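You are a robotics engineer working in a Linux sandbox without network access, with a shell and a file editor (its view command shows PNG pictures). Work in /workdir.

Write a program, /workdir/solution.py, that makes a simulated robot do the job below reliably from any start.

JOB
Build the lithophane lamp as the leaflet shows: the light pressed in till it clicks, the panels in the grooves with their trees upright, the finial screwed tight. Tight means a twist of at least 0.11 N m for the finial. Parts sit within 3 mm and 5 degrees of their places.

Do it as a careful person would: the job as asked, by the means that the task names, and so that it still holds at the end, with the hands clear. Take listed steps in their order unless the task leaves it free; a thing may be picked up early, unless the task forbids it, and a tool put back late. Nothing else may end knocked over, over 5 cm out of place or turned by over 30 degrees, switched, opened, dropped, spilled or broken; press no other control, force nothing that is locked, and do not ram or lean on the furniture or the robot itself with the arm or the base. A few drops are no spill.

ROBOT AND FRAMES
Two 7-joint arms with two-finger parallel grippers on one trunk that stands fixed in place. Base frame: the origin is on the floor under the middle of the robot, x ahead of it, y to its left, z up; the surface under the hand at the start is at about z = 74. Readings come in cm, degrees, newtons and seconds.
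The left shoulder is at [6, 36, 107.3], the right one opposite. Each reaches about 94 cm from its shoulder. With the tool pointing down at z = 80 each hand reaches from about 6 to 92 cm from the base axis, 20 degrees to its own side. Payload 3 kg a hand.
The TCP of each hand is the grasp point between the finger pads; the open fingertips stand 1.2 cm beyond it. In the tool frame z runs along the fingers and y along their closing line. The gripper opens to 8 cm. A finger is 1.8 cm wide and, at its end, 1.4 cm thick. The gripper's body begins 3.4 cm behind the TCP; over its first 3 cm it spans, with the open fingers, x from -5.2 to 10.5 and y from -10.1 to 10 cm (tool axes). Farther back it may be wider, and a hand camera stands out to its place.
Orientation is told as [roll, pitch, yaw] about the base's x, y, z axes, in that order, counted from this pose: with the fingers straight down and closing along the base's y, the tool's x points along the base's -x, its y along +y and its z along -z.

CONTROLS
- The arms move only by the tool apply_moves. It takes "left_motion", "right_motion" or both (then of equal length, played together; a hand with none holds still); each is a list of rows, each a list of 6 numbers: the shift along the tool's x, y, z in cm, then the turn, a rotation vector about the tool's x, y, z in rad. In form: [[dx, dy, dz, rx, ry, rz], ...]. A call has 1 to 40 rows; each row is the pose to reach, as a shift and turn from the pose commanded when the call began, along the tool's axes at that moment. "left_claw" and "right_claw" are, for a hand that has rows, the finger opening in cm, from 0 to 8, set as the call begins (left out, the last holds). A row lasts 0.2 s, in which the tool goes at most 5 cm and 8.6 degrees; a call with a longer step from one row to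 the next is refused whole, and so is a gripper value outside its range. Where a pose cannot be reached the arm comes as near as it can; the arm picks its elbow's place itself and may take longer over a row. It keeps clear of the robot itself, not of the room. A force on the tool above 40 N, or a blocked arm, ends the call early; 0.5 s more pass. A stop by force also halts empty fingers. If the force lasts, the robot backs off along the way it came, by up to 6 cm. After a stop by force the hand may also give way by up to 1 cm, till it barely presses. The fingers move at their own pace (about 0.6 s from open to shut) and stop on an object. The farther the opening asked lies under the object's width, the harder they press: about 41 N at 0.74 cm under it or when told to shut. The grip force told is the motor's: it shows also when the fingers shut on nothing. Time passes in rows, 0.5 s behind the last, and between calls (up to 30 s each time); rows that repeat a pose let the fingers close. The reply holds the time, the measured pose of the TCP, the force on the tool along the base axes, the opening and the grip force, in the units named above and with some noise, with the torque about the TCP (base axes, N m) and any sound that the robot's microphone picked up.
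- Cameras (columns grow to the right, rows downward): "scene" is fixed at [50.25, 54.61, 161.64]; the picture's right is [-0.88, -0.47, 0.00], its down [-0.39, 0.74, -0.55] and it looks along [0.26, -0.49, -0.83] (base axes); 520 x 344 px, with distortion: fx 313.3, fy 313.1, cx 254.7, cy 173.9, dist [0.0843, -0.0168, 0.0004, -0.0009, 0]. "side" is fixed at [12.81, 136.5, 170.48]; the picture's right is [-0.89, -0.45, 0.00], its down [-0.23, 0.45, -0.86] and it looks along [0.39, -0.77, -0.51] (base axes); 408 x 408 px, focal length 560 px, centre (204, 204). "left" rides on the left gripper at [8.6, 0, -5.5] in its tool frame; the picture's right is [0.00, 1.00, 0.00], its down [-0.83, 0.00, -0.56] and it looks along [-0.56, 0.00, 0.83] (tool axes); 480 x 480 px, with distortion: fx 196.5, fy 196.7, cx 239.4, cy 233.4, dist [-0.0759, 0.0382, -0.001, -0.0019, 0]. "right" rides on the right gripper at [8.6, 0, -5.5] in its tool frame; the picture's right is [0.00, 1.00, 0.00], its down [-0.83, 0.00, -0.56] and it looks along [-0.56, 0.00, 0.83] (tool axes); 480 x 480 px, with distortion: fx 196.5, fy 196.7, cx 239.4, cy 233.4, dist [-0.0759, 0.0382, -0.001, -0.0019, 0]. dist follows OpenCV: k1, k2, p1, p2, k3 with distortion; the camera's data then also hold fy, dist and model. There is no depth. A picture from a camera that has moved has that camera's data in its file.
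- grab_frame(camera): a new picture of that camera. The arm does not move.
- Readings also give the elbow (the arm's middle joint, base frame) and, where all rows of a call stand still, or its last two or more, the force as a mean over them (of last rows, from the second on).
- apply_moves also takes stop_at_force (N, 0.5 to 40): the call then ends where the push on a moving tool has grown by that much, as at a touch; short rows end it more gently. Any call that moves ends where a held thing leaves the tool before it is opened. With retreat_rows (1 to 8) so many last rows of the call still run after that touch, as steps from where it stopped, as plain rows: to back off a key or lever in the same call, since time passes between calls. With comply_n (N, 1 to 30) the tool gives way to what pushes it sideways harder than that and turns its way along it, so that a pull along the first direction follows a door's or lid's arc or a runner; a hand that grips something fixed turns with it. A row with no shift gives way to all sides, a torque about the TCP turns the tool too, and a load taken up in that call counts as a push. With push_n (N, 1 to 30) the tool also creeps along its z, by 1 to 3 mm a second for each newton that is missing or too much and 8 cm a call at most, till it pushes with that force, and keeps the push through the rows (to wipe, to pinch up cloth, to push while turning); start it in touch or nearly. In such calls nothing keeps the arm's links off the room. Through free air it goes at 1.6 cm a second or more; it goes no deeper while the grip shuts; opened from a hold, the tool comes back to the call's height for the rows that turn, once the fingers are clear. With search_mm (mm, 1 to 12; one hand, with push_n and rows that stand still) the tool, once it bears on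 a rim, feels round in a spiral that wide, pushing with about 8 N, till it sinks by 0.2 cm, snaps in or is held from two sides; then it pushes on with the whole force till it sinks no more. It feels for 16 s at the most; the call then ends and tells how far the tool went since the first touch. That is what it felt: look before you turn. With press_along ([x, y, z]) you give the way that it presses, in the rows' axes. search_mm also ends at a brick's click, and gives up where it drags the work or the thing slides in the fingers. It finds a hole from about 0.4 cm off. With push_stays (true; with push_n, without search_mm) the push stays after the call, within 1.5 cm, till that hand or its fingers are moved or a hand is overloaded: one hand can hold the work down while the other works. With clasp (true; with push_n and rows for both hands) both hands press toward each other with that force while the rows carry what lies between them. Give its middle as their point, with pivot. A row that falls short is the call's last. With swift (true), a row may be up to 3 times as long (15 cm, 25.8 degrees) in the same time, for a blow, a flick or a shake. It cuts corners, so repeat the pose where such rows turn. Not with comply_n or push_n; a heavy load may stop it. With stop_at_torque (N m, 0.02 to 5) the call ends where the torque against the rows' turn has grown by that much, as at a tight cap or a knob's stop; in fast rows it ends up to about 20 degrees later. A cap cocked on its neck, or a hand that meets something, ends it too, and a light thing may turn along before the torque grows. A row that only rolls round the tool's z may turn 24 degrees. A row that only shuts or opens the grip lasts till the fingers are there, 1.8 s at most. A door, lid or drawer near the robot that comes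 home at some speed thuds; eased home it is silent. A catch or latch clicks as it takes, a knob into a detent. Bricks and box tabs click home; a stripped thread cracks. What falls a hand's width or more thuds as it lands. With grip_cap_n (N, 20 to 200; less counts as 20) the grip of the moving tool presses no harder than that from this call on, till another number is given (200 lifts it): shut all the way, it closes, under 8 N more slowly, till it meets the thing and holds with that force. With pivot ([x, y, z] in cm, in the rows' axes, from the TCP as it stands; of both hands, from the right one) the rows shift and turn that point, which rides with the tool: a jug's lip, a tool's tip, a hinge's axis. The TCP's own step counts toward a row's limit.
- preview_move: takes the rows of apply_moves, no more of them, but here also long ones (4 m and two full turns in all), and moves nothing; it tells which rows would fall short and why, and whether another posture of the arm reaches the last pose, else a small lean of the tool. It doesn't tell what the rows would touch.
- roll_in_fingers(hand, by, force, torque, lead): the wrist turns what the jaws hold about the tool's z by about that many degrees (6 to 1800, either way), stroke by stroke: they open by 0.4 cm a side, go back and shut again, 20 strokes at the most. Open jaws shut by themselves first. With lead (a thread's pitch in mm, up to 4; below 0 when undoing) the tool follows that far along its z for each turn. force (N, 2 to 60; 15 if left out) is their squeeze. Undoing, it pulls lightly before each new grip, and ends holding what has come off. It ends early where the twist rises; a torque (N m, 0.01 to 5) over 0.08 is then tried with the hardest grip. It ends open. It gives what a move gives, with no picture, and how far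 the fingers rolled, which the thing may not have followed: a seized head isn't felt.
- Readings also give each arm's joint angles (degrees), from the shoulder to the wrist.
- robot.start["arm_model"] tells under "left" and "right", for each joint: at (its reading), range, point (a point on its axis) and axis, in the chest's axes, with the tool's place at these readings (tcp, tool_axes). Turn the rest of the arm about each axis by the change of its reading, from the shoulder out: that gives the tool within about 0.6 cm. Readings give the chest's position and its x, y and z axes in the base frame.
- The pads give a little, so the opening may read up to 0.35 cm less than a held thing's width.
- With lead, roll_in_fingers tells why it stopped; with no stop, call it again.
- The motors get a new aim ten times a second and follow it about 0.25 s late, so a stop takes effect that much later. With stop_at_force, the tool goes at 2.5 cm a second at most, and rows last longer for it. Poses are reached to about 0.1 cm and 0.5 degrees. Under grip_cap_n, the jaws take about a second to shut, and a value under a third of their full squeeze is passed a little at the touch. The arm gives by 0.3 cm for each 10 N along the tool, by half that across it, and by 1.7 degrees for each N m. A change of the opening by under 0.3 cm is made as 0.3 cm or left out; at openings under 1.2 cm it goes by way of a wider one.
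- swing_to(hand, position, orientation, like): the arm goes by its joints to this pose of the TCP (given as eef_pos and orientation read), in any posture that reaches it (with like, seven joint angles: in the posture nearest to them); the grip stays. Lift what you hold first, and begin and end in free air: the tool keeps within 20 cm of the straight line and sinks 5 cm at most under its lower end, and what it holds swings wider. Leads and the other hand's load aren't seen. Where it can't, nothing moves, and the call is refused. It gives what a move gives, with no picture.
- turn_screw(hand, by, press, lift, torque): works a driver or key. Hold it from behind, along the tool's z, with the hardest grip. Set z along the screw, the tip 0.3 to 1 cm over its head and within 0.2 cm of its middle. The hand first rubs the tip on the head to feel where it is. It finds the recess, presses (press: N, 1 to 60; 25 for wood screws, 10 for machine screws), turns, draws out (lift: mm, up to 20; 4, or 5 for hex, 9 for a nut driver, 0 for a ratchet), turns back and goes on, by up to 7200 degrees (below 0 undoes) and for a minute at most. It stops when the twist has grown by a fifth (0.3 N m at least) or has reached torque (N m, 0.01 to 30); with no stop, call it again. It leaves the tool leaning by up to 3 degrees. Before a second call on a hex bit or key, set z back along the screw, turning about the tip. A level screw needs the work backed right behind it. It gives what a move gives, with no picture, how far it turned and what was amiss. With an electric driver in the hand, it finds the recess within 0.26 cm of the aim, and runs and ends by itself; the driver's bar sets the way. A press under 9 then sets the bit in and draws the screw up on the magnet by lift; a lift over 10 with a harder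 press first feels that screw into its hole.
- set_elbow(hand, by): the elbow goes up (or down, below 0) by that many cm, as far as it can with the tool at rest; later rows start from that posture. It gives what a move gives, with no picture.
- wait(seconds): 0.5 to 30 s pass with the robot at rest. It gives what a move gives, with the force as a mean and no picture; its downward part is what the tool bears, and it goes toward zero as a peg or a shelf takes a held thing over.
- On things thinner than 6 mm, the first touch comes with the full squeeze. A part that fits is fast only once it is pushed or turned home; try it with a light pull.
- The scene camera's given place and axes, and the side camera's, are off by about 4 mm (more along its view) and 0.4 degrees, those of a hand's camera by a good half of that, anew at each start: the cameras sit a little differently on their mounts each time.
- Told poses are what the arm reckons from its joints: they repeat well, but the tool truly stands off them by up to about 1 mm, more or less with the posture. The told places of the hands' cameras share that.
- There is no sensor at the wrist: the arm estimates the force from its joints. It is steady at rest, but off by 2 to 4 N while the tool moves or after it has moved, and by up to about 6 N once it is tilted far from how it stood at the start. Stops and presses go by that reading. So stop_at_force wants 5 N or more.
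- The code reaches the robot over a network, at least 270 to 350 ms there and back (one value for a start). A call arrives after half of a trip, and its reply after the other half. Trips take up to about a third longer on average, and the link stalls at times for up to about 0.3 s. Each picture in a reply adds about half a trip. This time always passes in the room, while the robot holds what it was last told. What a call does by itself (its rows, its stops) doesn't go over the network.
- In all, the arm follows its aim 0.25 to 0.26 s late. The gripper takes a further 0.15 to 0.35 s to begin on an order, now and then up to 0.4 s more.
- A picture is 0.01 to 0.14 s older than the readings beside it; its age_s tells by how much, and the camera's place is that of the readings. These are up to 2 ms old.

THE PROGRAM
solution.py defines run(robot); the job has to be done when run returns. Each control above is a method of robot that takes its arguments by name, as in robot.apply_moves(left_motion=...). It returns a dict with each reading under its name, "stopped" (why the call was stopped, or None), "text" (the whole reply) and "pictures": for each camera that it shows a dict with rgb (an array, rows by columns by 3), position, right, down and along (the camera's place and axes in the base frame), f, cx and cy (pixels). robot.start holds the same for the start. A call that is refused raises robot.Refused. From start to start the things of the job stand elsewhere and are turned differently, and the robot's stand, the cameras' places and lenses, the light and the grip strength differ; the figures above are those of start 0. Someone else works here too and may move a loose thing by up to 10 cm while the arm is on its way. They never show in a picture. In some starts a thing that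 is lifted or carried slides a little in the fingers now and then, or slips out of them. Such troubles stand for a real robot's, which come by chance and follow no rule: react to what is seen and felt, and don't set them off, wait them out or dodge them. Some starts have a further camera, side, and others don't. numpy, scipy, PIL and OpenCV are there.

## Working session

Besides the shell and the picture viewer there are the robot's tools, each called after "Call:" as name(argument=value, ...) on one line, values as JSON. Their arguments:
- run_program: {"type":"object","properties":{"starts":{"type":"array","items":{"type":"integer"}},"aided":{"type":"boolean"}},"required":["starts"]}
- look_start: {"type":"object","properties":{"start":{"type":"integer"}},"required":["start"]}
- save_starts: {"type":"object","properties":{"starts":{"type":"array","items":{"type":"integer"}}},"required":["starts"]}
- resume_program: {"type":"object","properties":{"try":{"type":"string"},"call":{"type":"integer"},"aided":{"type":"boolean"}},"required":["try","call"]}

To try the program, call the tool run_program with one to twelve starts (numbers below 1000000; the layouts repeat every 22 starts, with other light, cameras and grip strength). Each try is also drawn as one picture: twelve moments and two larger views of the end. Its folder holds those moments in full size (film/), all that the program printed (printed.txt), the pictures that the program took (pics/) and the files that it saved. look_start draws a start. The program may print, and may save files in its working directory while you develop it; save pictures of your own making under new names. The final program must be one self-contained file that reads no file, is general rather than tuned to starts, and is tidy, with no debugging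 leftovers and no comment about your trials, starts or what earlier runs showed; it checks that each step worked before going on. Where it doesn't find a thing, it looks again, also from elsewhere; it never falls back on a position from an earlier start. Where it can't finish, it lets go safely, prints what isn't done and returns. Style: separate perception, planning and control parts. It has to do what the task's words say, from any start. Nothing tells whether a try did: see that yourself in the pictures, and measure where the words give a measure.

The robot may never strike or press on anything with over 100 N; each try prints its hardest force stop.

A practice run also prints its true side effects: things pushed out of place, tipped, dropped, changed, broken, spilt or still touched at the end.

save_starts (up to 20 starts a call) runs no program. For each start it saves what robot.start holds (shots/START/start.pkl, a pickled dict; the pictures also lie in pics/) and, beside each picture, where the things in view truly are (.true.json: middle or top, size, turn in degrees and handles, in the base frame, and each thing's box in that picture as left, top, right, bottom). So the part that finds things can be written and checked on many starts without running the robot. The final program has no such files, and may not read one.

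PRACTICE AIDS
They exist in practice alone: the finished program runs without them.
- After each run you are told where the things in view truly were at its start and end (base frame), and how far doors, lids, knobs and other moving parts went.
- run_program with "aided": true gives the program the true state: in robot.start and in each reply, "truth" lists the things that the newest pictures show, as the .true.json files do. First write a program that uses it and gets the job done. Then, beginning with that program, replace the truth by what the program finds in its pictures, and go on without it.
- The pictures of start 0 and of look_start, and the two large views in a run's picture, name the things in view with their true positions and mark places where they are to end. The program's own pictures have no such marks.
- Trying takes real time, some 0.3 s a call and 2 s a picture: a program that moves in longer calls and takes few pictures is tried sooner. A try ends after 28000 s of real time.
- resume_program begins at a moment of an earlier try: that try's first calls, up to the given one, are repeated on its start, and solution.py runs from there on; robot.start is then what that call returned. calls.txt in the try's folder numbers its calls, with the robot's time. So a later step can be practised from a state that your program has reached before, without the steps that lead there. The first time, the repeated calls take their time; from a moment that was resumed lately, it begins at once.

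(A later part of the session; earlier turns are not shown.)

View /workdir/view/sheet0.png

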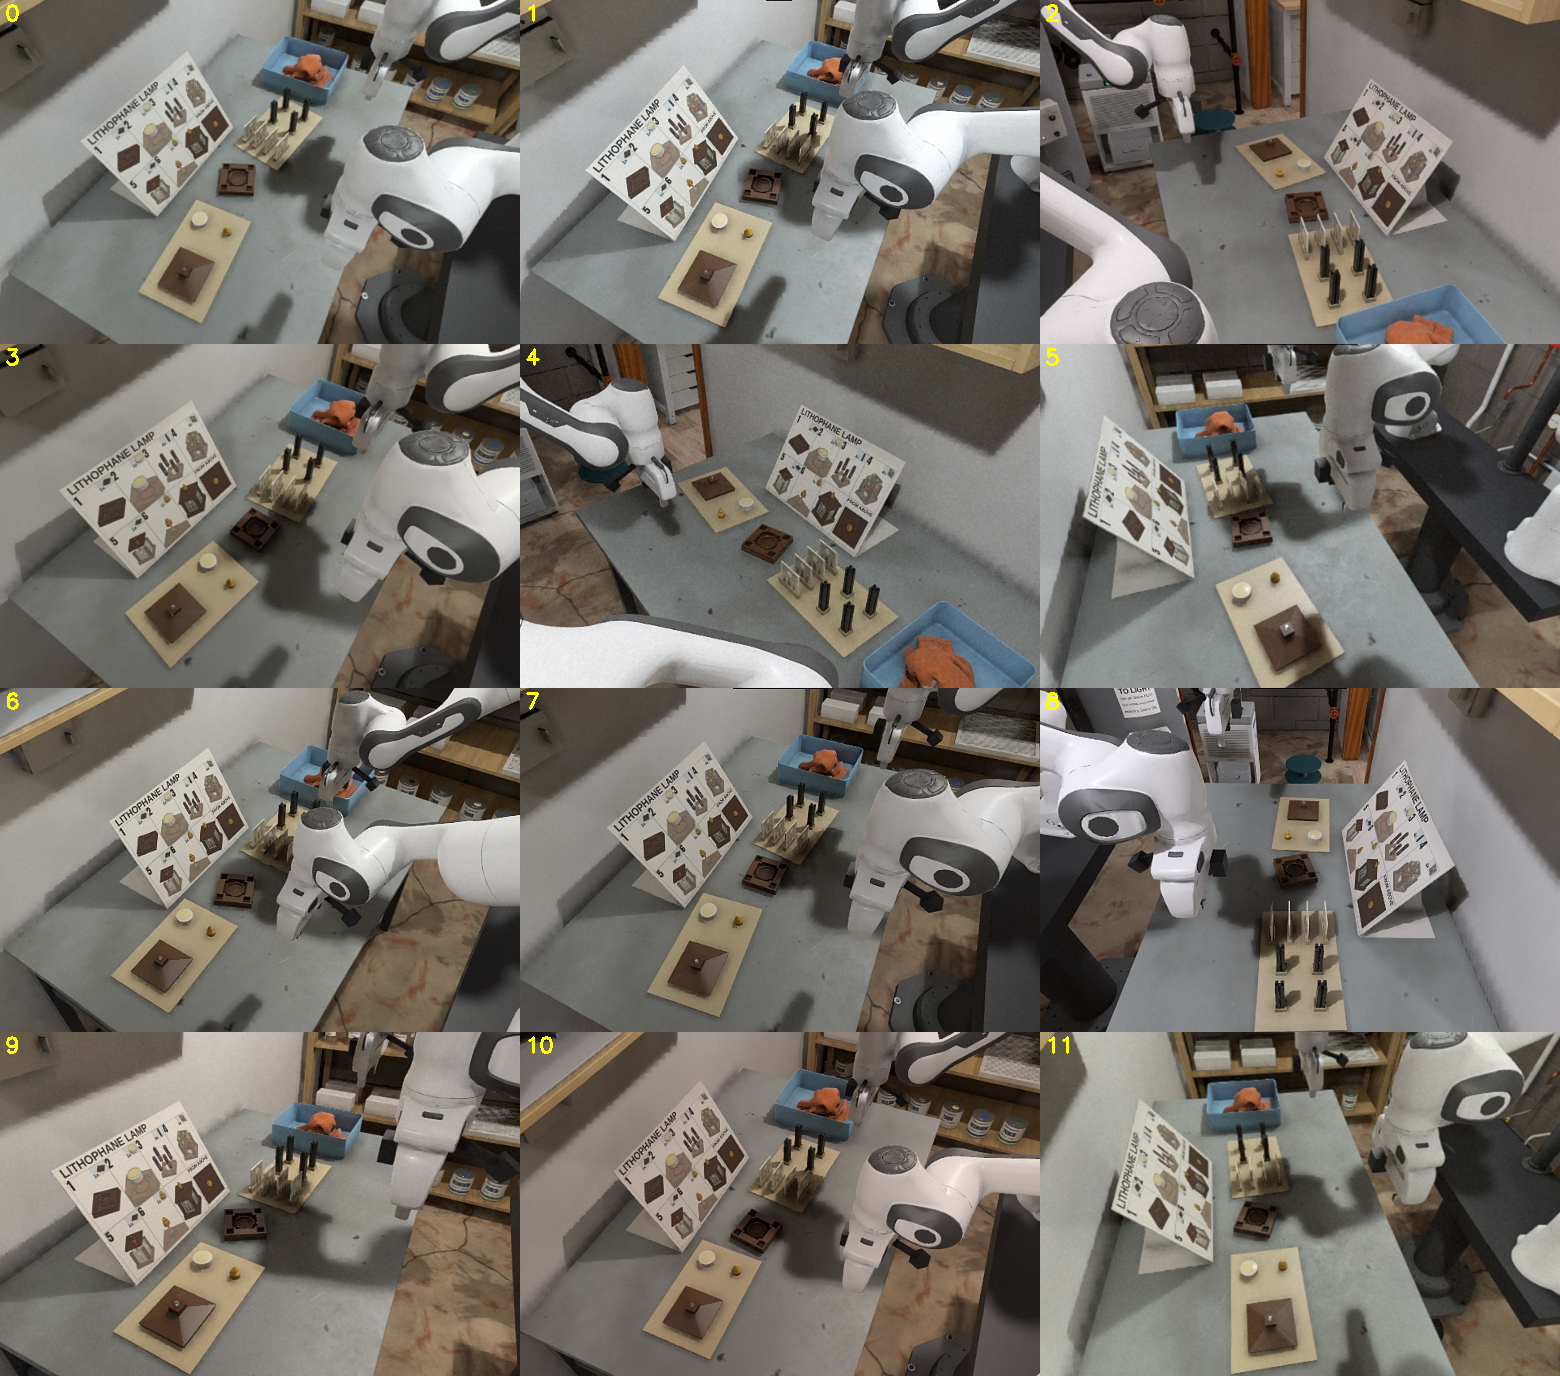

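View /workdir/view/sheet1.png

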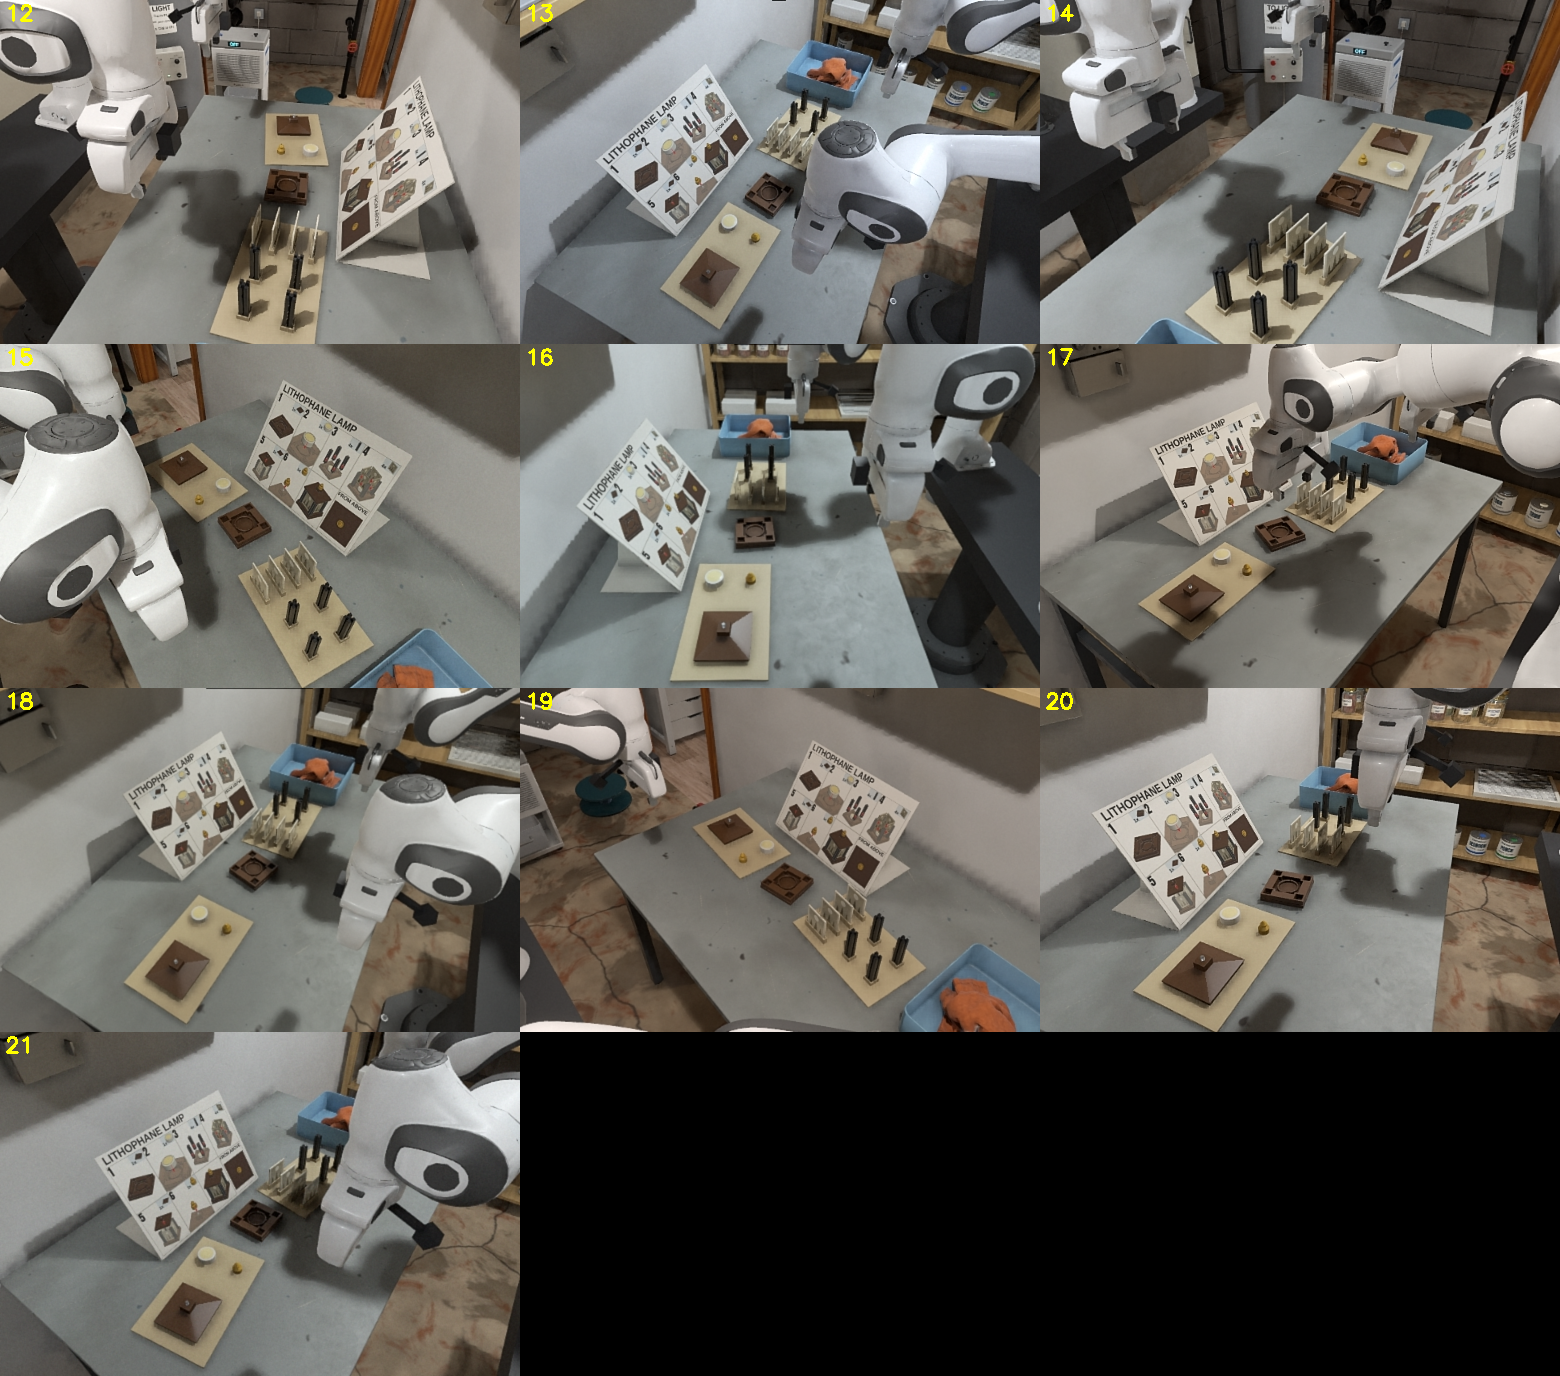

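```bash
cd /workdir; cat > dev/lay.py <<'EOF'
import pickle, numpy as np, json, glob
def truth(i):
    th={}
    for f in glob.glob(f'/workdir/shots/{i}/pics/*.true.json'):
        for t in json.load(open(f))['things']:
            th[(t['name'],tuple(t.get('centre',t.get('top',[0]))))]=t
    return list(th.values())
if __name__=='__main__':
  for i in range(26):
    T=truth(i)
    o=[]
    for n in ['lamp base','lamp panel board','lamp roof board']:
        t=[t for t in T if t['name']==n]
        o.append((t[0]['centre'][:2],t[0]['yaw']) if t else None)
    print(i,o,[(t['yaw'],t['tilt']) for t in T if t['name']=='picture panel'],set((t['yaw'],t['tilt']) for t in T if t['name']=='grooved post'), set(t['name'] for t in T)-{'lamp base','lamp panel board','lamp roof board','picture panel','grooved post','finial','puck light','lamp roof','orange t-shirt','laundry bin'})
EOF
python3 dev/lay.py
```

```text
0 [([81.0, 8.7], -65.0), ([78.2, -17.1], -99.0), ([78.5, 35.2], -86.0)] [(-99.0, 0), (-99.0, 0), (-99.0, 0), (-99.0, 0)] {(-99.0, 0)} set()
1 [([79.8, 11.3], -72.0), ([79.4, -14.7], -94.0), ([79.0, 36.9], -84.0)] [(-94.0, 0), (-94.0, 0), (-94.0, 0), (-94.0, 0)] {(-94.0, 0)} set()
2 [([79.5, 7.3], -103.0), None, ([80.7, 35.5], -80.0)] [(-98.0, 0), (-98.0, 0), (-98.0, 0), (-98.0, 0)] {(-98.0, 0)} set()
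3 [([79.1, 9.2], -92.0), ([80.1, -15.0], -86.0), None] [(-86.0, 0), (-86.0, 0), (-86.0, 0), (-86.0, 0)] {(-86.0, 0)} set()
4 [([79.3, 10.6], -70.0), None, ([81.1, 38.4], -96.0)] [(-90.0, 0), (-90.0, 0), (-90.0, 0), (-90.0, 0)] {(-90.0, 0)} set()
5 [([78.0, 6.9], -93.0), ([80.4, -17.0], -83.0), ([77.2, 35.8], -76.0)] [(-83.0, 0), (-83.0, 0), (-83.0, 0), (-83.0, 0)] {(-83.0, 0)} set()
6 [([80.5, 12.5], -64.0), ([79.9, -17.5], -90.0), ([81.5, 37.5], -88.0)] [(-90.0, 0), (-90.0, 0), (-90.0, 0), (-90.0, 0)] {(-90.0, 0)} set()
7 [([78.6, 8.9], -87.0), ([78.3, -15.3], -96.0), None] [(-96.0, 0), (-96.0, 0), (-96.0, 0), (-96.0, 0)] {(-96.0, 0)} set()
8 [([79.2, 11.4], -75.0), ([80.3, -18.1], -89.0), ([81.9, 35.9], -94.0)] [(-89.0, 0), (-89.0, 0), (-89.0, 0), (-89.0, 0)] {(-89.0, 0)} set()
9 [([81.7, 10.6], -59.0), ([80.3, -16.0], -93.0), None] [(-93.0, 0), (-93.0, 0), (-93.0, 0), (-93.0, 0)] {(-93.0, 0)} set()
10 [([79.6, 11.5], -98.0), ([78.9, -16.3], -94.0), None] [(-94.0, 0), (-94.0, 0), (-94.0, 0), (-94.0, 0)] {(-94.0, 0)} set()
11 [([80.9, 10.7], -111.0), ([79.6, -14.8], -87.0), ([79.5, 37.0], -90.0)] [(-87.0, 0), (-87.0, 0), (-87.0, 0), (-87.0, 0)] {(-87.0, 0)} set()
12 [([79.2, 11.3], -90.0), ([79.7, -16.5], -95.0), ([78.9, 37.2], -82.0)] [(-95.0, 0), (-95.0, 0), (-95.0, 0), (-95.0, 0)] {(-95.0, 0)} set()
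13 [([78.1, 12.1], -99.0), ([80.4, -16.9], -95.0), ([80.0, 35.6], -94.0)] [(-95.0, 0), (-95.0, 0), (-95.0, 0), (-95.0, 0)] {(-95.0, 0)} set()
14 [([79.5, 13.0], -89.0), ([78.0, -17.4], -100.0), ([83.0, 37.4], -90.0)] [(-100.0, 0), (-100.0, 0), (-100.0, 0), (-100.0, 0)] {(-100.0, 0)} set()
15 [([81.6, 12.1], -91.0), ([79.4, -16.1], -96.0), ([78.8, 36.7], -83.0)] [(-96.0, 0), (-96.0, 0), (-96.0, 0), (-96.0, 0)] {(-96.0, 0)} set()
16 [([78.9, 9.9], -84.0), ([79.2, -16.6], -90.0), ([83.0, 36.8], -89.0)] [(-90.0, 0), (-90.0, 0), (-90.0, 0), (-90.0, 0)] {(-90.0, 0)} set()
17 [([81.2, 9.1], -112.0), ([79.2, -16.8], -90.0), ([81.6, 36.1], -88.0)] [(-90.0, 0), (-90.0, 0), (-90.0, 0), (-90.0, 0)] {(-90.0, 0)} set()
18 [([80.0, 6.1], -103.0), ([81.0, -19.0], -89.0), None] [(-89.0, 0), (-89.0, 0), (-89.0, 0), (-89.0, 0)] {(-89.0, 0)} set()
19 [([78.4, 12.2], -79.0), None, ([79.8, 37.4], -94.0)] [(-96.0, 0), (-96.0, 0), (-96.0, 0), (-96.0, 0)] {(-96.0, 0)} set()
20 [([79.0, 12.1], -83.0), ([79.2, -18.9], -93.0), ([83.0, 36.5], -94.0)] [(-93.0, 0), (-93.0, 0), (-93.0, 0), (-93.0, 0)] {(-93.0, 0)} set()
21 [([81.0, 9.5], -89.0), ([78.3, -15.6], -96.0), ([77.8, 35.9], -80.0)] [(-96.0, 0), (-96.0, 0), (-96.0, 0), (-96.0, 0)] {(-96.0, 0)} set()
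22 [([81.0, 8.7], -65.0), ([78.2, -17.1], -99.0), ([78.5, 35.2], -86.0)] [(-99.0, 0), (-99.0, 0), (-99.0, 0), (-99.0, 0)] {(-99.0, 0)} set()
23 [([79.8, 11.3], -72.0), None, ([79.0, 36.9], -84.0)] [(-94.0, 0), (-94.0, 0), (-94.0, 0), (-94.0, 0)] {(-94.0, 0)} set()
24 [([79.5, 7.3], -103.0), ([78.2, -17.6], -98.0), ([80.7, 35.4], -80.0)] [(-98.0, 0), (-98.0, 0), (-98.0, 0), (-98.0, 0)] {(-98.0, 0)} set()
25 [([79.1, 9.2], -92.0), ([80.1, -15.0], -86.0), ([80.6, 35.5], -100.0)] [(-86.0, 0), (-86.0, 0), (-86.0, 0), (-86.0, 0)] {(-86.0, 0)} set()
```

```bash
cd /workdir; cat > dev/explib.py <<'EOF'
import numpy as np, cv2, pickle
from scipy.spatial.transform import Rotation as Rot
R0=np.diag([-1.,1,-1])
def ori(r=0,p=0,y=0): return Rot.from_euler('xyz',[r,p,y],degrees=True).as_matrix()@R0
CAM_T=np.array([8.6,0,-5.5]); CAM_ALONG=np.array([-0.5623,0,0.8269])
class Arm:
    def __init__(s,robot,h,st): s.r=robot; s.h=h; s.st=st
    @property
    def last(s): return s.st['last']
    @property
    def p(s): return np.array(s.last[s.h+'_eef_pos'])
    @property
    def R(s): return ori(*s.last[s.h+'_orientation'])
    def rows(s,p,R,step=4,turn=7,hold=1):
        d=s.R.T@(np.array(p,float)-s.p); rv=Rot.from_matrix(s.R.T@R).as_rotvec()
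        n=int(max(1,np.ceil(np.linalg.norm(d)/step),np.ceil(np.degrees(np.linalg.norm(rv))/turn)))
        rows=[list(map(float,np.r_[d,rv]*(k+1)/n)) for k in range(n)]
        return rows+[rows[-1]]*hold
    def send(s,rows,claw=None,**kw):
        a={s.h+'_motion':rows}
        if claw is not None: a[s.h+'_claw']=claw
        o=s.r.apply_moves(**a,**kw); s.st['last']=o
        return o
    def go(s,p,R=None,claw=None,step=4,turn=7,hold=1,**kw):
        R=s.R if R is None else R
        o=s.send(s.rows(p,R,step,turn,hold)[:40],claw,**kw)
        print(s.h,'go',np.round(p,2),'->',s.p,o[s.h+'_orientation'],'F',o[s.h+'_force'],'gap',o[s.h+'_finger_gap'],o[s.h+'_finger_force'],'q',o[s.h+'_joint angles'],o['stopped'],list(o['pictures']))
        return o
    def grip(s,c,n=6,**kw):
        o=s.send([[0]*6]*n,c,**kw); print('grip',c,o[s.h+'_finger_gap'],o[s.h+'_finger_force'],o[s.h+'_force'],s.p); return o
    def view(s,target,dist,pitch=0,yaw=0,name=None):
        R=ori(0,pitch,yaw); c=np.array(target)-dist*(R@CAM_ALONG)
        s.go(c-R@CAM_T,R); return s.snap(name)
    def snap(s,name=None,cam=None):
        o=s.r.grab_frame(camera=cam or s.h)
        if name: pickle.dump({'pic':o['pictures'][cam or s.h],'truth':o.get('truth'),'read':{k:v for k,v in s.last.items() if k!='pictures'}},open(name+'.pkl','wb'))
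        return o
EOF
cat dev/explib.py > solution.py; cat >> solution.py <<'EOF'
def run(robot):
    st={'last':robot.start}
    L=Arm(robot,'left',st); Rr=Arm(robot,'right',st)
    print(dir(robot))
    print(robot.start['truth'])
    o=L.view([97,10,85],28,-10,0,'leaf0'); print(o.keys(), o['text'])
    print(L.last['text'])
    for k,(y,z,x) in enumerate([(21,89,100),(1,89,100),(1,80,94),(21,80,94)]):
        L.view([x,y,z],17,-5,0,f'leaf{k+1}')
    L.view([81,8.7,76],16,0,0,'base0')
    L.view([81,8.7,76],10,30,0,'base1')
    L.go([75,26,90],ori())
    L.view([80,26,76],14,0,0,'puck0')
    L.view([78,41,77],16,0,0,'roof0')
    L.go([60,35,100],ori())
    Rr.view([77,-23,84],14,0,0,'post0')
    Rr.view([77,-23,84.6],8,30,0,'post1')
    Rr.go([70,-8,95],ori())
    Rr.view([73,-7.6,79],17,0,0,'panel0')
    Rr.view([79,-8.5,79],17,0,0,'panel1')
    Rr.view([86,-9.7,79],17,0,0,'panel2')
    print(robot.preview_move(right_motion=[[0,0,0,0,0,2.0],[0,0,0,0,0,3.1]])['text'])
EOF
```

```text
(no output)
```

Call:
run_program(starts=[0], aided=true)

```text
start 0: the program ran to its end; ended at 36 s after 32 calls; force stops 0; side effects: none; picture: runs/004_start0/film.png
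truly, at the start (base frame, cm): lamp base middle [81.0, 8.7, 75.2], turned -65.0 degrees; grooved post middle [73.7, -18.4, 79.6], turned -99.0 degrees; picture panel middle [73.1, -7.6, 78.6], turned -99.0 degrees; grooved post middle [82.0, -19.7, 79.6], turned -99.0 degrees; picture panel middle [77.4, -8.3, 78.6], turned -99.0 degrees; grooved post middle [72.5, -26.2, 79.6], turned -99.0 degrees; picture panel middle [81.7, -9.0, 78.6], turned -99.0 degrees; grooved post middle [80.7, -27.6, 79.6], turned -99.0 degrees; picture panel middle [86.1, -9.7, 78.6], turned -99.0 degrees; lamp roof middle [78.1, 41.2, 76.9], turned -86.0 degrees; puck light middle [83.6, 26.5, 75.6], turned -86.0 degrees; finial middle [74.6, 25.9, 76.1], turned -86.0 degrees; lamp panel board middle [78.2, -17.1, 75.2], turned -99.0 degrees; lamp roof board middle [78.5, 35.2, 74.3], turned -86.0 degrees; orange t-shirt middle [81.1, -47.2, 77.6], its own corners (two of the hem, then the upper outer ends) [[81.6, -55.1, 74.5], [80.7, -47.9, 74.5], [90.9, -42.2, 74.5], [73.4, -52.6, 74.5]], the middle of its top edge [83.4, -38.8, 74.9], 21% lying open
truly, at the end (base frame, cm): lamp base middle [81.0, 8.7, 75.2], turned -65.0 degrees; grooved post middle [73.7, -18.4, 79.6], turned -99.0 degrees; picture panel middle [73.1, -7.6, 78.6], turned -99.0 degrees; grooved post middle [82.0, -19.7, 79.6], turned -99.0 degrees; picture panel middle [77.4, -8.3, 78.6], turned -99.0 degrees; grooved post middle [72.5, -26.2, 79.6], turned -99.0 degrees; picture panel middle [81.7, -9.0, 78.6], turned -99.0 degrees; grooved post middle [80.7, -27.6, 79.6], turned -99.0 degrees; picture panel middle [86.1, -9.7, 78.6], turned -99.0 degrees; lamp roof middle [78.1, 41.2, 76.9], turned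 -86.0 degrees; puck light middle [83.6, 26.5, 75.6], turned -86.0 degrees; finial middle [74.6, 25.9, 76.1], turned -86.0 degrees; lamp panel board middle [78.2, -17.1, 75.2], turned -99.0 degrees; lamp leaflet middle [104.6, 9.7, 87.3], turned -93.0 degrees; lamp roof board middle [78.5, 35.2, 74.3], turned -86.0 degrees; orange t-shirt middle [81.1, -47.2, 77.6], its own corners (two of the hem, then the upper outer ends) [[81.6, -55.1, 74.5], [80.7, -47.9, 74.5], [90.9, -42.2, 74.5], [73.4, -52.6, 74.5]], the middle of its top edge [83.4, -38.8, 74.9], 21% lying open
p 8.0 0.0 q [17.3, 66.7, 4.9, 23.8, -7.8, 80.4, 19.6] None []
left go [98.3   1.   97.44] -> [ 84.8   10.71 101.03] [0.1, -9.7, 0.1] F [0.3, 0.2, -0.8] gap 8.0 0.0 q [17.2, 65.1, 4.5, 27.0, -7.4, 78.9, 19.8] None []
left go [92.3   1.   88.44] -> [ 84.77  10.62 100.94] [0.1, -9.6, 0.1] F [1.2, 1.3, -0.8] gap 8.0 0.0 q [17.2, 64.7, 4.6, 27.7, -7.5, 78.7, 19.9] None []
left go [92.3  21.   88.44] -> [ 85.09  11.43 100.04] [-0.2, -9.2, 0.1] F [0.5, 0.2, -1.1] gap 8.0 0.0 q [16.7, 66.5, 4.6, 25.7, -7.0, 79.1, 19.1] None []
left go [80.6   8.7  83.73] -> [80.57  8.65 83.72] [0.3, -0.1, -0.1] F [1.3, 0.6, -1.8] gap 8.0 0.0 q [19.7, 65.9, 1.0, 48.4, -1.3, 65.7, 20.5] None []
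left go [84.96  8.7  76.91] -> [80.83  8.79 82.99] [0.2, 2.9, -0.2] F [1.5, 0.7, -2.9] gap 8.0 0.1 q [19.3, 76.4, 1.9, 29.6, -1.0, 76.9, 19.8] None []
left go [75 26 90] -> [74.97 26.   90.07] [-0.1, 0.1, 0.0] F [-0.1, 1.1, -2.2] gap 8.0 0.1 q [7.8, 36.7, 0.6, 91.0, -0.3, 52.3, 8.4] None []
left go [80.73 26.   82.08] -> [80.72 26.01 82.03] [0.0, 0.2, 0.0] F [0.2, 0.6, -2.1] gap 8.0 0.1 q [7.3, 55.3, 0.4, 70.5, -0.3, 54.4, 7.7] None []
left go [77.6  41.   84.73] -> [77.61 40.92 84.77] [-0.1, -0.1, -0.1] F [-1.2, 0.1, -1.2] gap 8.0 0.0 q [-3.5, 45.1, -0.6, 84.8, 0.7, 50.0, -4.5] None []
left go [ 60  35 100] -> [59.93 35.03 99.88] [-0.1, -0.1, -0.1] F [0.4, 0.7, -1.0] gap 8.0 0.1 q [0.4, 3.4, 0.7, 125.7, 0.1, 50.8, 0.9] None []
right go [ 77.73 -23.    90.08] -> [ 77.67 -23.04  89.97] [0.0, 0.1, 0.0] F [1.4, 0.0, -1.4] gap 8.0 0.0 q [8.4, 42.7, 2.5, 80.7, -2.0, 56.7, 11.3] None []
right go [ 81.11 -23.    83.51] -> [ 79.54 -23.04  86.63] [0.1, 15.9, 0.2] F [1.1, 0.9, 1.0] gap 8.0 0.0 q [8.2, 70.8, 3.2, 32.9, -0.3, 92.1, 9.6] None []
right go [70 -8 95] -> [70.07 -7.87 95.02] [0.2, 0.2, -0.3] F [1.4, -0.6, -0.7] gap 8.0 0.0 q [19.8, 33.5, 4.7, 88.6, -2.8, 58.1, 25.5] None []
right go [72.04 -7.6  87.56] -> [72.05 -7.64 87.51] [-0.3, 0.1, 0.2] F [-0.2, 0.7, -0.3] gap 8.0 0.1 q [20.1, 43.0, 4.1, 84.2, -3.8, 53.1, 25.1] None []
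right go [78.04 -8.5  87.56] -> [78.   -8.52 87.55] [-0.1, -0.2, 0.1] F [-0.4, 0.3, -1.2] gap 8.0 0.0 q [18.7, 54.4, 3.6, 63.8, -3.5, 61.8, 22.3] None []
right go [85.04 -9.7  87.56] -> [82.14 -9.35 87.52] [0.2, -0.1, -0.1] F [1.3, 1.2, -1.0] gap 8.0 0.0 q [18.2, 71.4, 3.3, 32.8, -3.0, 75.7, 20.1] None []
right hand would fall short: row 2 (row 2: joint 7 at its end (1 is at the shoulder); short by 0.3 cm and 64.0 degrees; another posture of the arm reaches the last pose)
```

```bash
cd /workdir/runs/004_start0; ls . pics film; cat calls.txt | head -40; head -c 6000 printed.txt | tail -c 3500; head -c 600 printed.txt
```

```text
.:
base0.pkl
base1.pkl
calls.txt
film
film.png
leaf0.pkl
leaf1.pkl
leaf2.pkl
leaf3.pkl
leaf4.pkl
panel0.pkl
panel1.pkl
panel2.pkl
pics
post0.pkl
post1.pkl
printed.txt
puck0.pkl
roof0.pkl
solution.py

film:
00_0s.png
01_5s.png
02_5s.png
03_12s.png
04_18s.png
05_18s.png
06_23s.png
07_23s.png
08_30s.png
09_35s.png
10_35s.png
11_36s.png

pics:
000_left.json
000_left.png
000_right.json
000_right.png
000_scene.json
000_scene.png
000_side.json
000_side.png
002_left.json
002_left.png
004_left.json
004_left.png
007_left.json
007_left.png
009_left.json
009_left.png
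011_left.json
011_left.png
014_left.json
014_left.png
016_left.json
016_left.png
020_left.json
020_left.png
022_left.json
022_left.png
026_right.json
026_right.png
028_right.json
028_right.png
032_right.json
032_right.png
034_right.json
034_right.png
036_right.json
036_right.png
1 3.4 s apply_moves
2 3.7 s grab_frame
3 4.8 s apply_moves
4 5.1 s grab_frame
5 6.2 s apply_moves
6 6.5 s grab_frame
7 7.6 s apply_moves
8 7.9 s grab_frame
9 9.1 s apply_moves
10 9.4 s grab_frame
11 11.6 s apply_moves
12 11.9 s grab_frame
13 13.5 s apply_moves
14 13.8 s grab_frame
15 16.2 s apply_moves
16 17.8 s apply_moves
17 18.1 s grab_frame
18 20.2 s apply_moves
19 20.5 s grab_frame
20 23.0 s apply_moves
21 25.4 s apply_moves
22 25.6 s grab_frame
23 27.2 s apply_moves
24 27.5 s grab_frame
25 29.9 s apply_moves
26 31.3 s apply_moves
27 31.6 s grab_frame
28 33.1 s apply_moves
29 33.4 s grab_frame
30 34.9 s apply_moves
31 35.2 s grab_frame
32 35.6 s preview_move
 75.2], [84.6, -37.2, 74.6]], 'top_z': 85.5, 'own_corners': [[81.6, -55.1, 74.5], [80.7, -47.9, 74.5], [90.9, -42.2, 74.5], [73.4, -52.6, 74.5]], 'lies_open': 0.21, 'neck': [83.4, -38.8, 74.9]}]
left go [ 86.9   10.   101.14] -> [ 84.77  10.65 101.11] [0.0, -9.7, 0.1] F [0.5, -0.1, -1.0] gap 8.0 0.0 q [17.3, 66.5, 4.9, 24.2, -7.8, 80.3, 19.8] None []
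dict_keys(['stopped', 'text', 'taken', 'truth', 'pictures']) taken
time_s: 3.4
left_eef_pos: [84.77, 10.65, 101.11]
left_orientation: [0.0, -9.7, 0.1]
left_force: [0.5, -0.1, -1.0]
left_torque: [-0.01, 0.09, -0.15]
left_finger_gap: 8.0
left_finger_force: 0.0
left_joint angles: [17.3, 66.5, 4.9, 24.2, -7.8, 80.3, 19.8]
left_elbow: [36.59, 25.69, 112.4]
left hand out of reach, approached as far as the arm can: row 11 (row 11: the arm is stretched; short by 2.3 cm and 0.0 degrees)
right_eef_pos: [53.45, -21.96, 101.56]
right_orientation: [0.0, 0.0, 0.0]
right_force: [0.3, -0.5, -1.1]
right_torque: [-0.09, -0.12, -0.19]
right_finger_gap: 8.0
right_finger_force: 0.0
right_joint angles: [11.2, -5.2, 5.2, 133.3, 0.6, 51.8, 16.0]
right_elbow: [11.1, -34.18, 139.51]
left joints allow a turn about the tool's z of: [230.0, -100.0]
chest position: [-0.01, -0.0, 107.3]
chest axes: [[1.0, 0.0, 0.0], [0.0, 1.0, 0.0], [0.0, 0.0, 1.0]]
left go [98.3  21.   97.44] -> [ 84.82  10.77 101.14] [0.0, -9.7, 0.1] F [-0.6, -0.5, -1.3] gap 8.0 0.0 q [17.3, 66.7, 4.9, 23.8, -7.8, 80.4, 19.6] None []
left go [98.3   1.   97.44] -> [ 84.8   10.71 101.03] [0.1, -9.7, 0.1] F [0.3, 0.2, -0.8] gap 8.0 0.0 q [17.2, 65.1, 4.5, 27.0, -7.4, 78.9, 19.8] None []
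left go [92.3   1.   88.44] -> [ 84.77  10.62 100.94] [0.1, -9.6, 0.1] F [1.2, 1.3, -0.8] gap 8.0 0.0 q [17.2, 64.7, 4.6, 27.7, -7.5, 78.7, 19.9] None []
left go [92.3  21.   88.44] -> [ 85.09  11.43 100.04] [-0.2, -9.2, 0.1] F [0.5, 0.2, -1.1] gap 8.0 0.0 q [16.7, 66.5, 4.6, 25.7, -7.0, 79.1, 19.1] None []
left go [80.6   8.7  83.73] -> [80.57  8.65 83.72] [0.3, -0.1, -0.1] F [1.3, 0.6, -1.8] gap 8.0 0.0 q [19.7, 65.9, 1.0, 48.4, -1.3, 65.7, 20.5] None []
left go [84.96  8.7  76.91] -> [80.83  8.79 82.99] [0.2, 2.9, -0.2] F [1.5, 0.7, -2.9] gap 8.0 0.1 q [19.3, 76.4, 1.9, 29.6, -1.0, 76.9, 19.8] None []
left go [75 26 90] -> [74.97 26.   90.07] [-0.1, 0.1, 0.0] F [-0.1, 1.1, -2.2] gap 8.0 0.1 q [7.8, 36.7, 0.6, 91.0, -0.3, 52.3, 8.4] None []
left go [80.73 26.   82.08] -> [80.72 26.01 82.03] [0.0, 0.2, 0.0] F [0.2, 0.6, -2.1] gap 8.0 0.1 q [7.3, 55.3, 0.4, 70.5, -0.3, 54.4, 7.7] None []
left go [77.6  41.   84.73] -> [77.61 40.92 84.77] [-0.1, -0.1, -0.1] F [-1.2, 0.1, -1.2] gap 8.0 0.0 q [-3.5, 45.1, -0.6, 84.8, 0.7, 50.0, -4.5] None []
left go [ 60  35 100] -> [59.93 35.03 99.88] [-0.1, -0.1, -0.1] F [0.4, 0.7, -1.0] gap 8.0 0.1 q [0.4, 3.4, 0.7, 125.7, 0.1, 50.8, 0.9] None []
right go [ 77.73 -23.    90.08] -> [ 77.67 -23.04  89.97] [0.0, 0.1, 0.0] F [1.4, 0.0, -1.4] gap 8.0 0.0 q [8.4, 42.7, 2.5, 80.7, -2.0, 56.7, 11.3] None []
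right go [ 81.11 -23.    83.51] -> [ 79.54 -23.04  86.63] [0.1, 15.9, 0.2] F [1.1, 0.9, 1.0] gap 8.0 0.0 q [8.2, 70.8, 3.2, 32.9, -0.3, 92.1, 9.6] None []
right go [70 -8 95] -> [70.07 -7.87 95.02] [0.2, 0.2, -0.3] F [1.4, -0.6, -0.7] gap 8.0 0.0 q [19.8, 33.5, 4.7, 88.6, -2.8, 58.1, 25.5] None []
right go [72.04 -7.6  87.56] -> [72.05 -7.64 87.51] [-0.3, 0.1, 0.2] F [-0.2, 0.7, -0.3] gap 8.0 0.1 q [20.1, 43.0, 4.1, 84.2, -3.8, 53.1, 25.1] None []
right go [78.04 -8.5  87.56] -> [78.   -8.52 87.55] [-0.1, -0.2, 0.1] F [-0.4, 0.3, -1.2] gap 8.0['Refused', '__class__', '__copy__', '__deepcopy__', '__delattr__', '__dict__', '__dir__', '__doc__', '__eq__', '__firstlineno__', '__format__', '__ge__', '__getattr__', '__getattribute__', '__getstate__', '__gt__', '__hash__', '__init__', '__init_subclass__', '__le__', '__lt__', '__module__', '__ne__', '__new__', '__reduce__', '__reduce_ex__', '__repr__', '__setattr__', '__sizeof__', '__static_attributes__', '__str__', '__subclasshook__', '__weakref__', '_answer', '_n', 'start']
[{'name': 'lamp base', 'centre': [81.0, 8.7, 75.2], 'size': [11.2, 11.2, 2.4], 'yaw': -65.0, 'tilt': 0, 'foot_top_z
```

View /workdir/runs/004_start0/film.png

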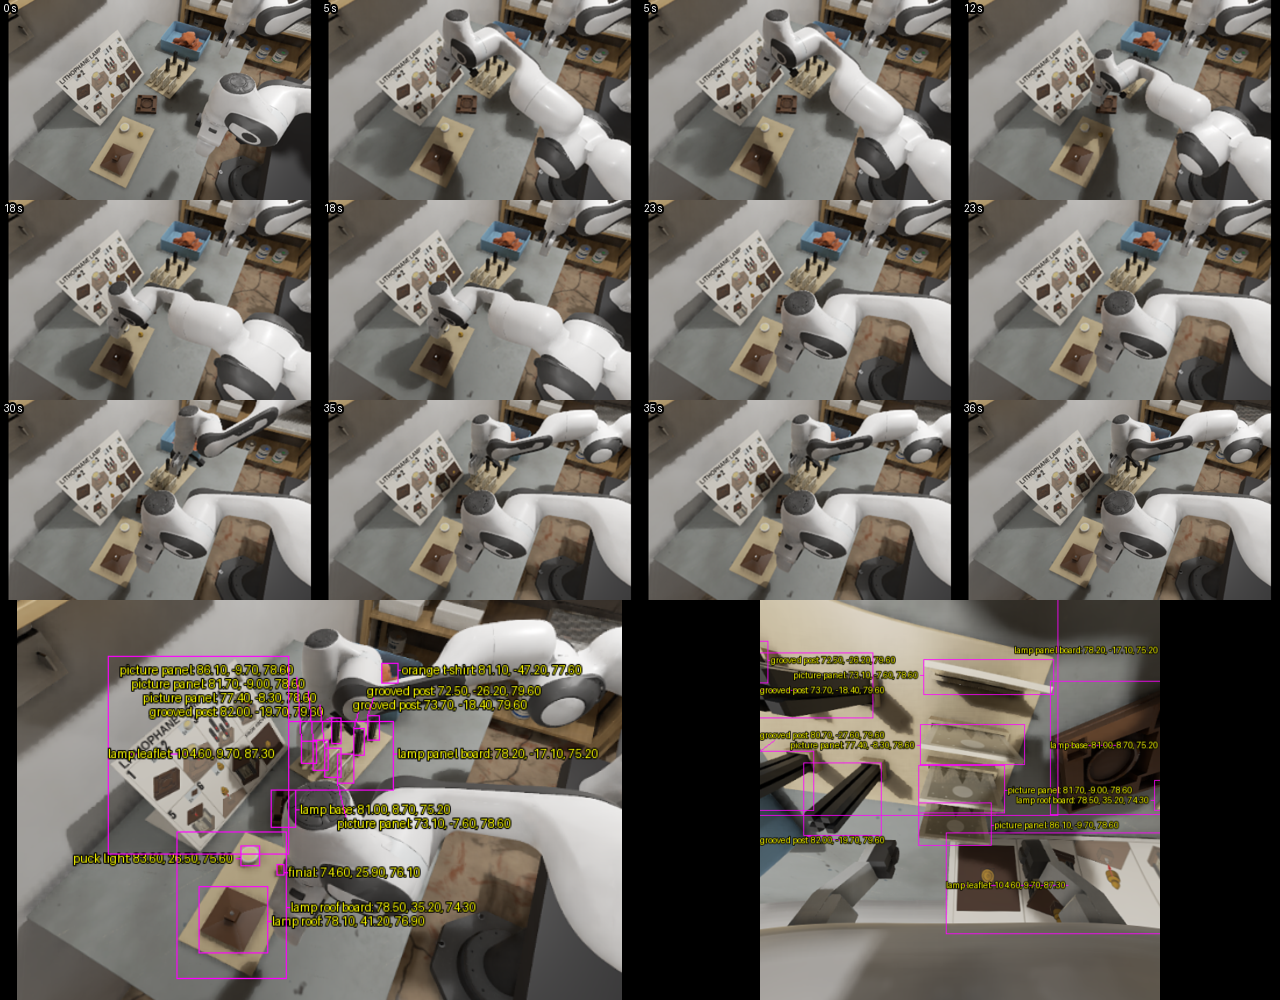

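```bash
cd /workdir; cat > dev/show.py <<'EOF'
import sys,pickle,cv2,numpy as np
def load(f):
    if f.endswith('.pkl'): return pickle.load(open(f,'rb'))['pic']['rgb']
    return cv2.imread(f)[...,::-1]
# usage: show.py out scale cols [rot] files(with optional :x0,y0,x1,y1)
out,sc,cols=sys.argv[1],float(sys.argv[2]),int(sys.argv[3]); fs=sys.argv[4:]
rot=gam=False
while fs[0] in('rot','gam'):
    if fs[0]=='rot': rot=True
    else: gam=True
    fs=fs[1:]
ims=[]
for f in fs:
    c=None
    if ':' in f: f,c=f.split(':'); c=list(map(int,c.split(',')))
    im=load(f)
    if c: im=im[c[1]:c[3],c[0]:c[2]]
    if rot: im=im[::-1,::-1]
    if gam: im=(255*(im/255.)**0.55).astype(np.uint8)
    ims.append(cv2.resize(np.ascontiguousarray(im),None,fx=sc,fy=sc,interpolation=cv2.INTER_CUBIC))
H=max(i.shape[0] for i in ims);W=max(i.shape[1] for i in ims)
ims=[cv2.copyMakeBorder(i,0,H-i.shape[0],0,W-i.shape[1],cv2.BORDER_CONSTANT) for i in ims]
while len(ims)%cols: ims.append(np.zeros_like(ims[0]))
cv2.imwrite('/workdir/view/'+out+'.png',np.vstack([np.hstack(ims[i:i+cols]) for i in range(0,len(ims),cols)])[...,::-1])
EOF
cd runs/004_start0; python3 ../../dev/show.py a 3 1 rot leaf0.pkl:0,60,480,400;  python3 ../../dev/show.py b 1.6 2 rot base0.pkl puck0.pkl roof0.pkl post0.pkl; python3 ../../dev/show.py c 1.6 2 rot post1.pkl panel0.pkl panel1.pkl panel2.pkl
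```

```text
(no output)
```

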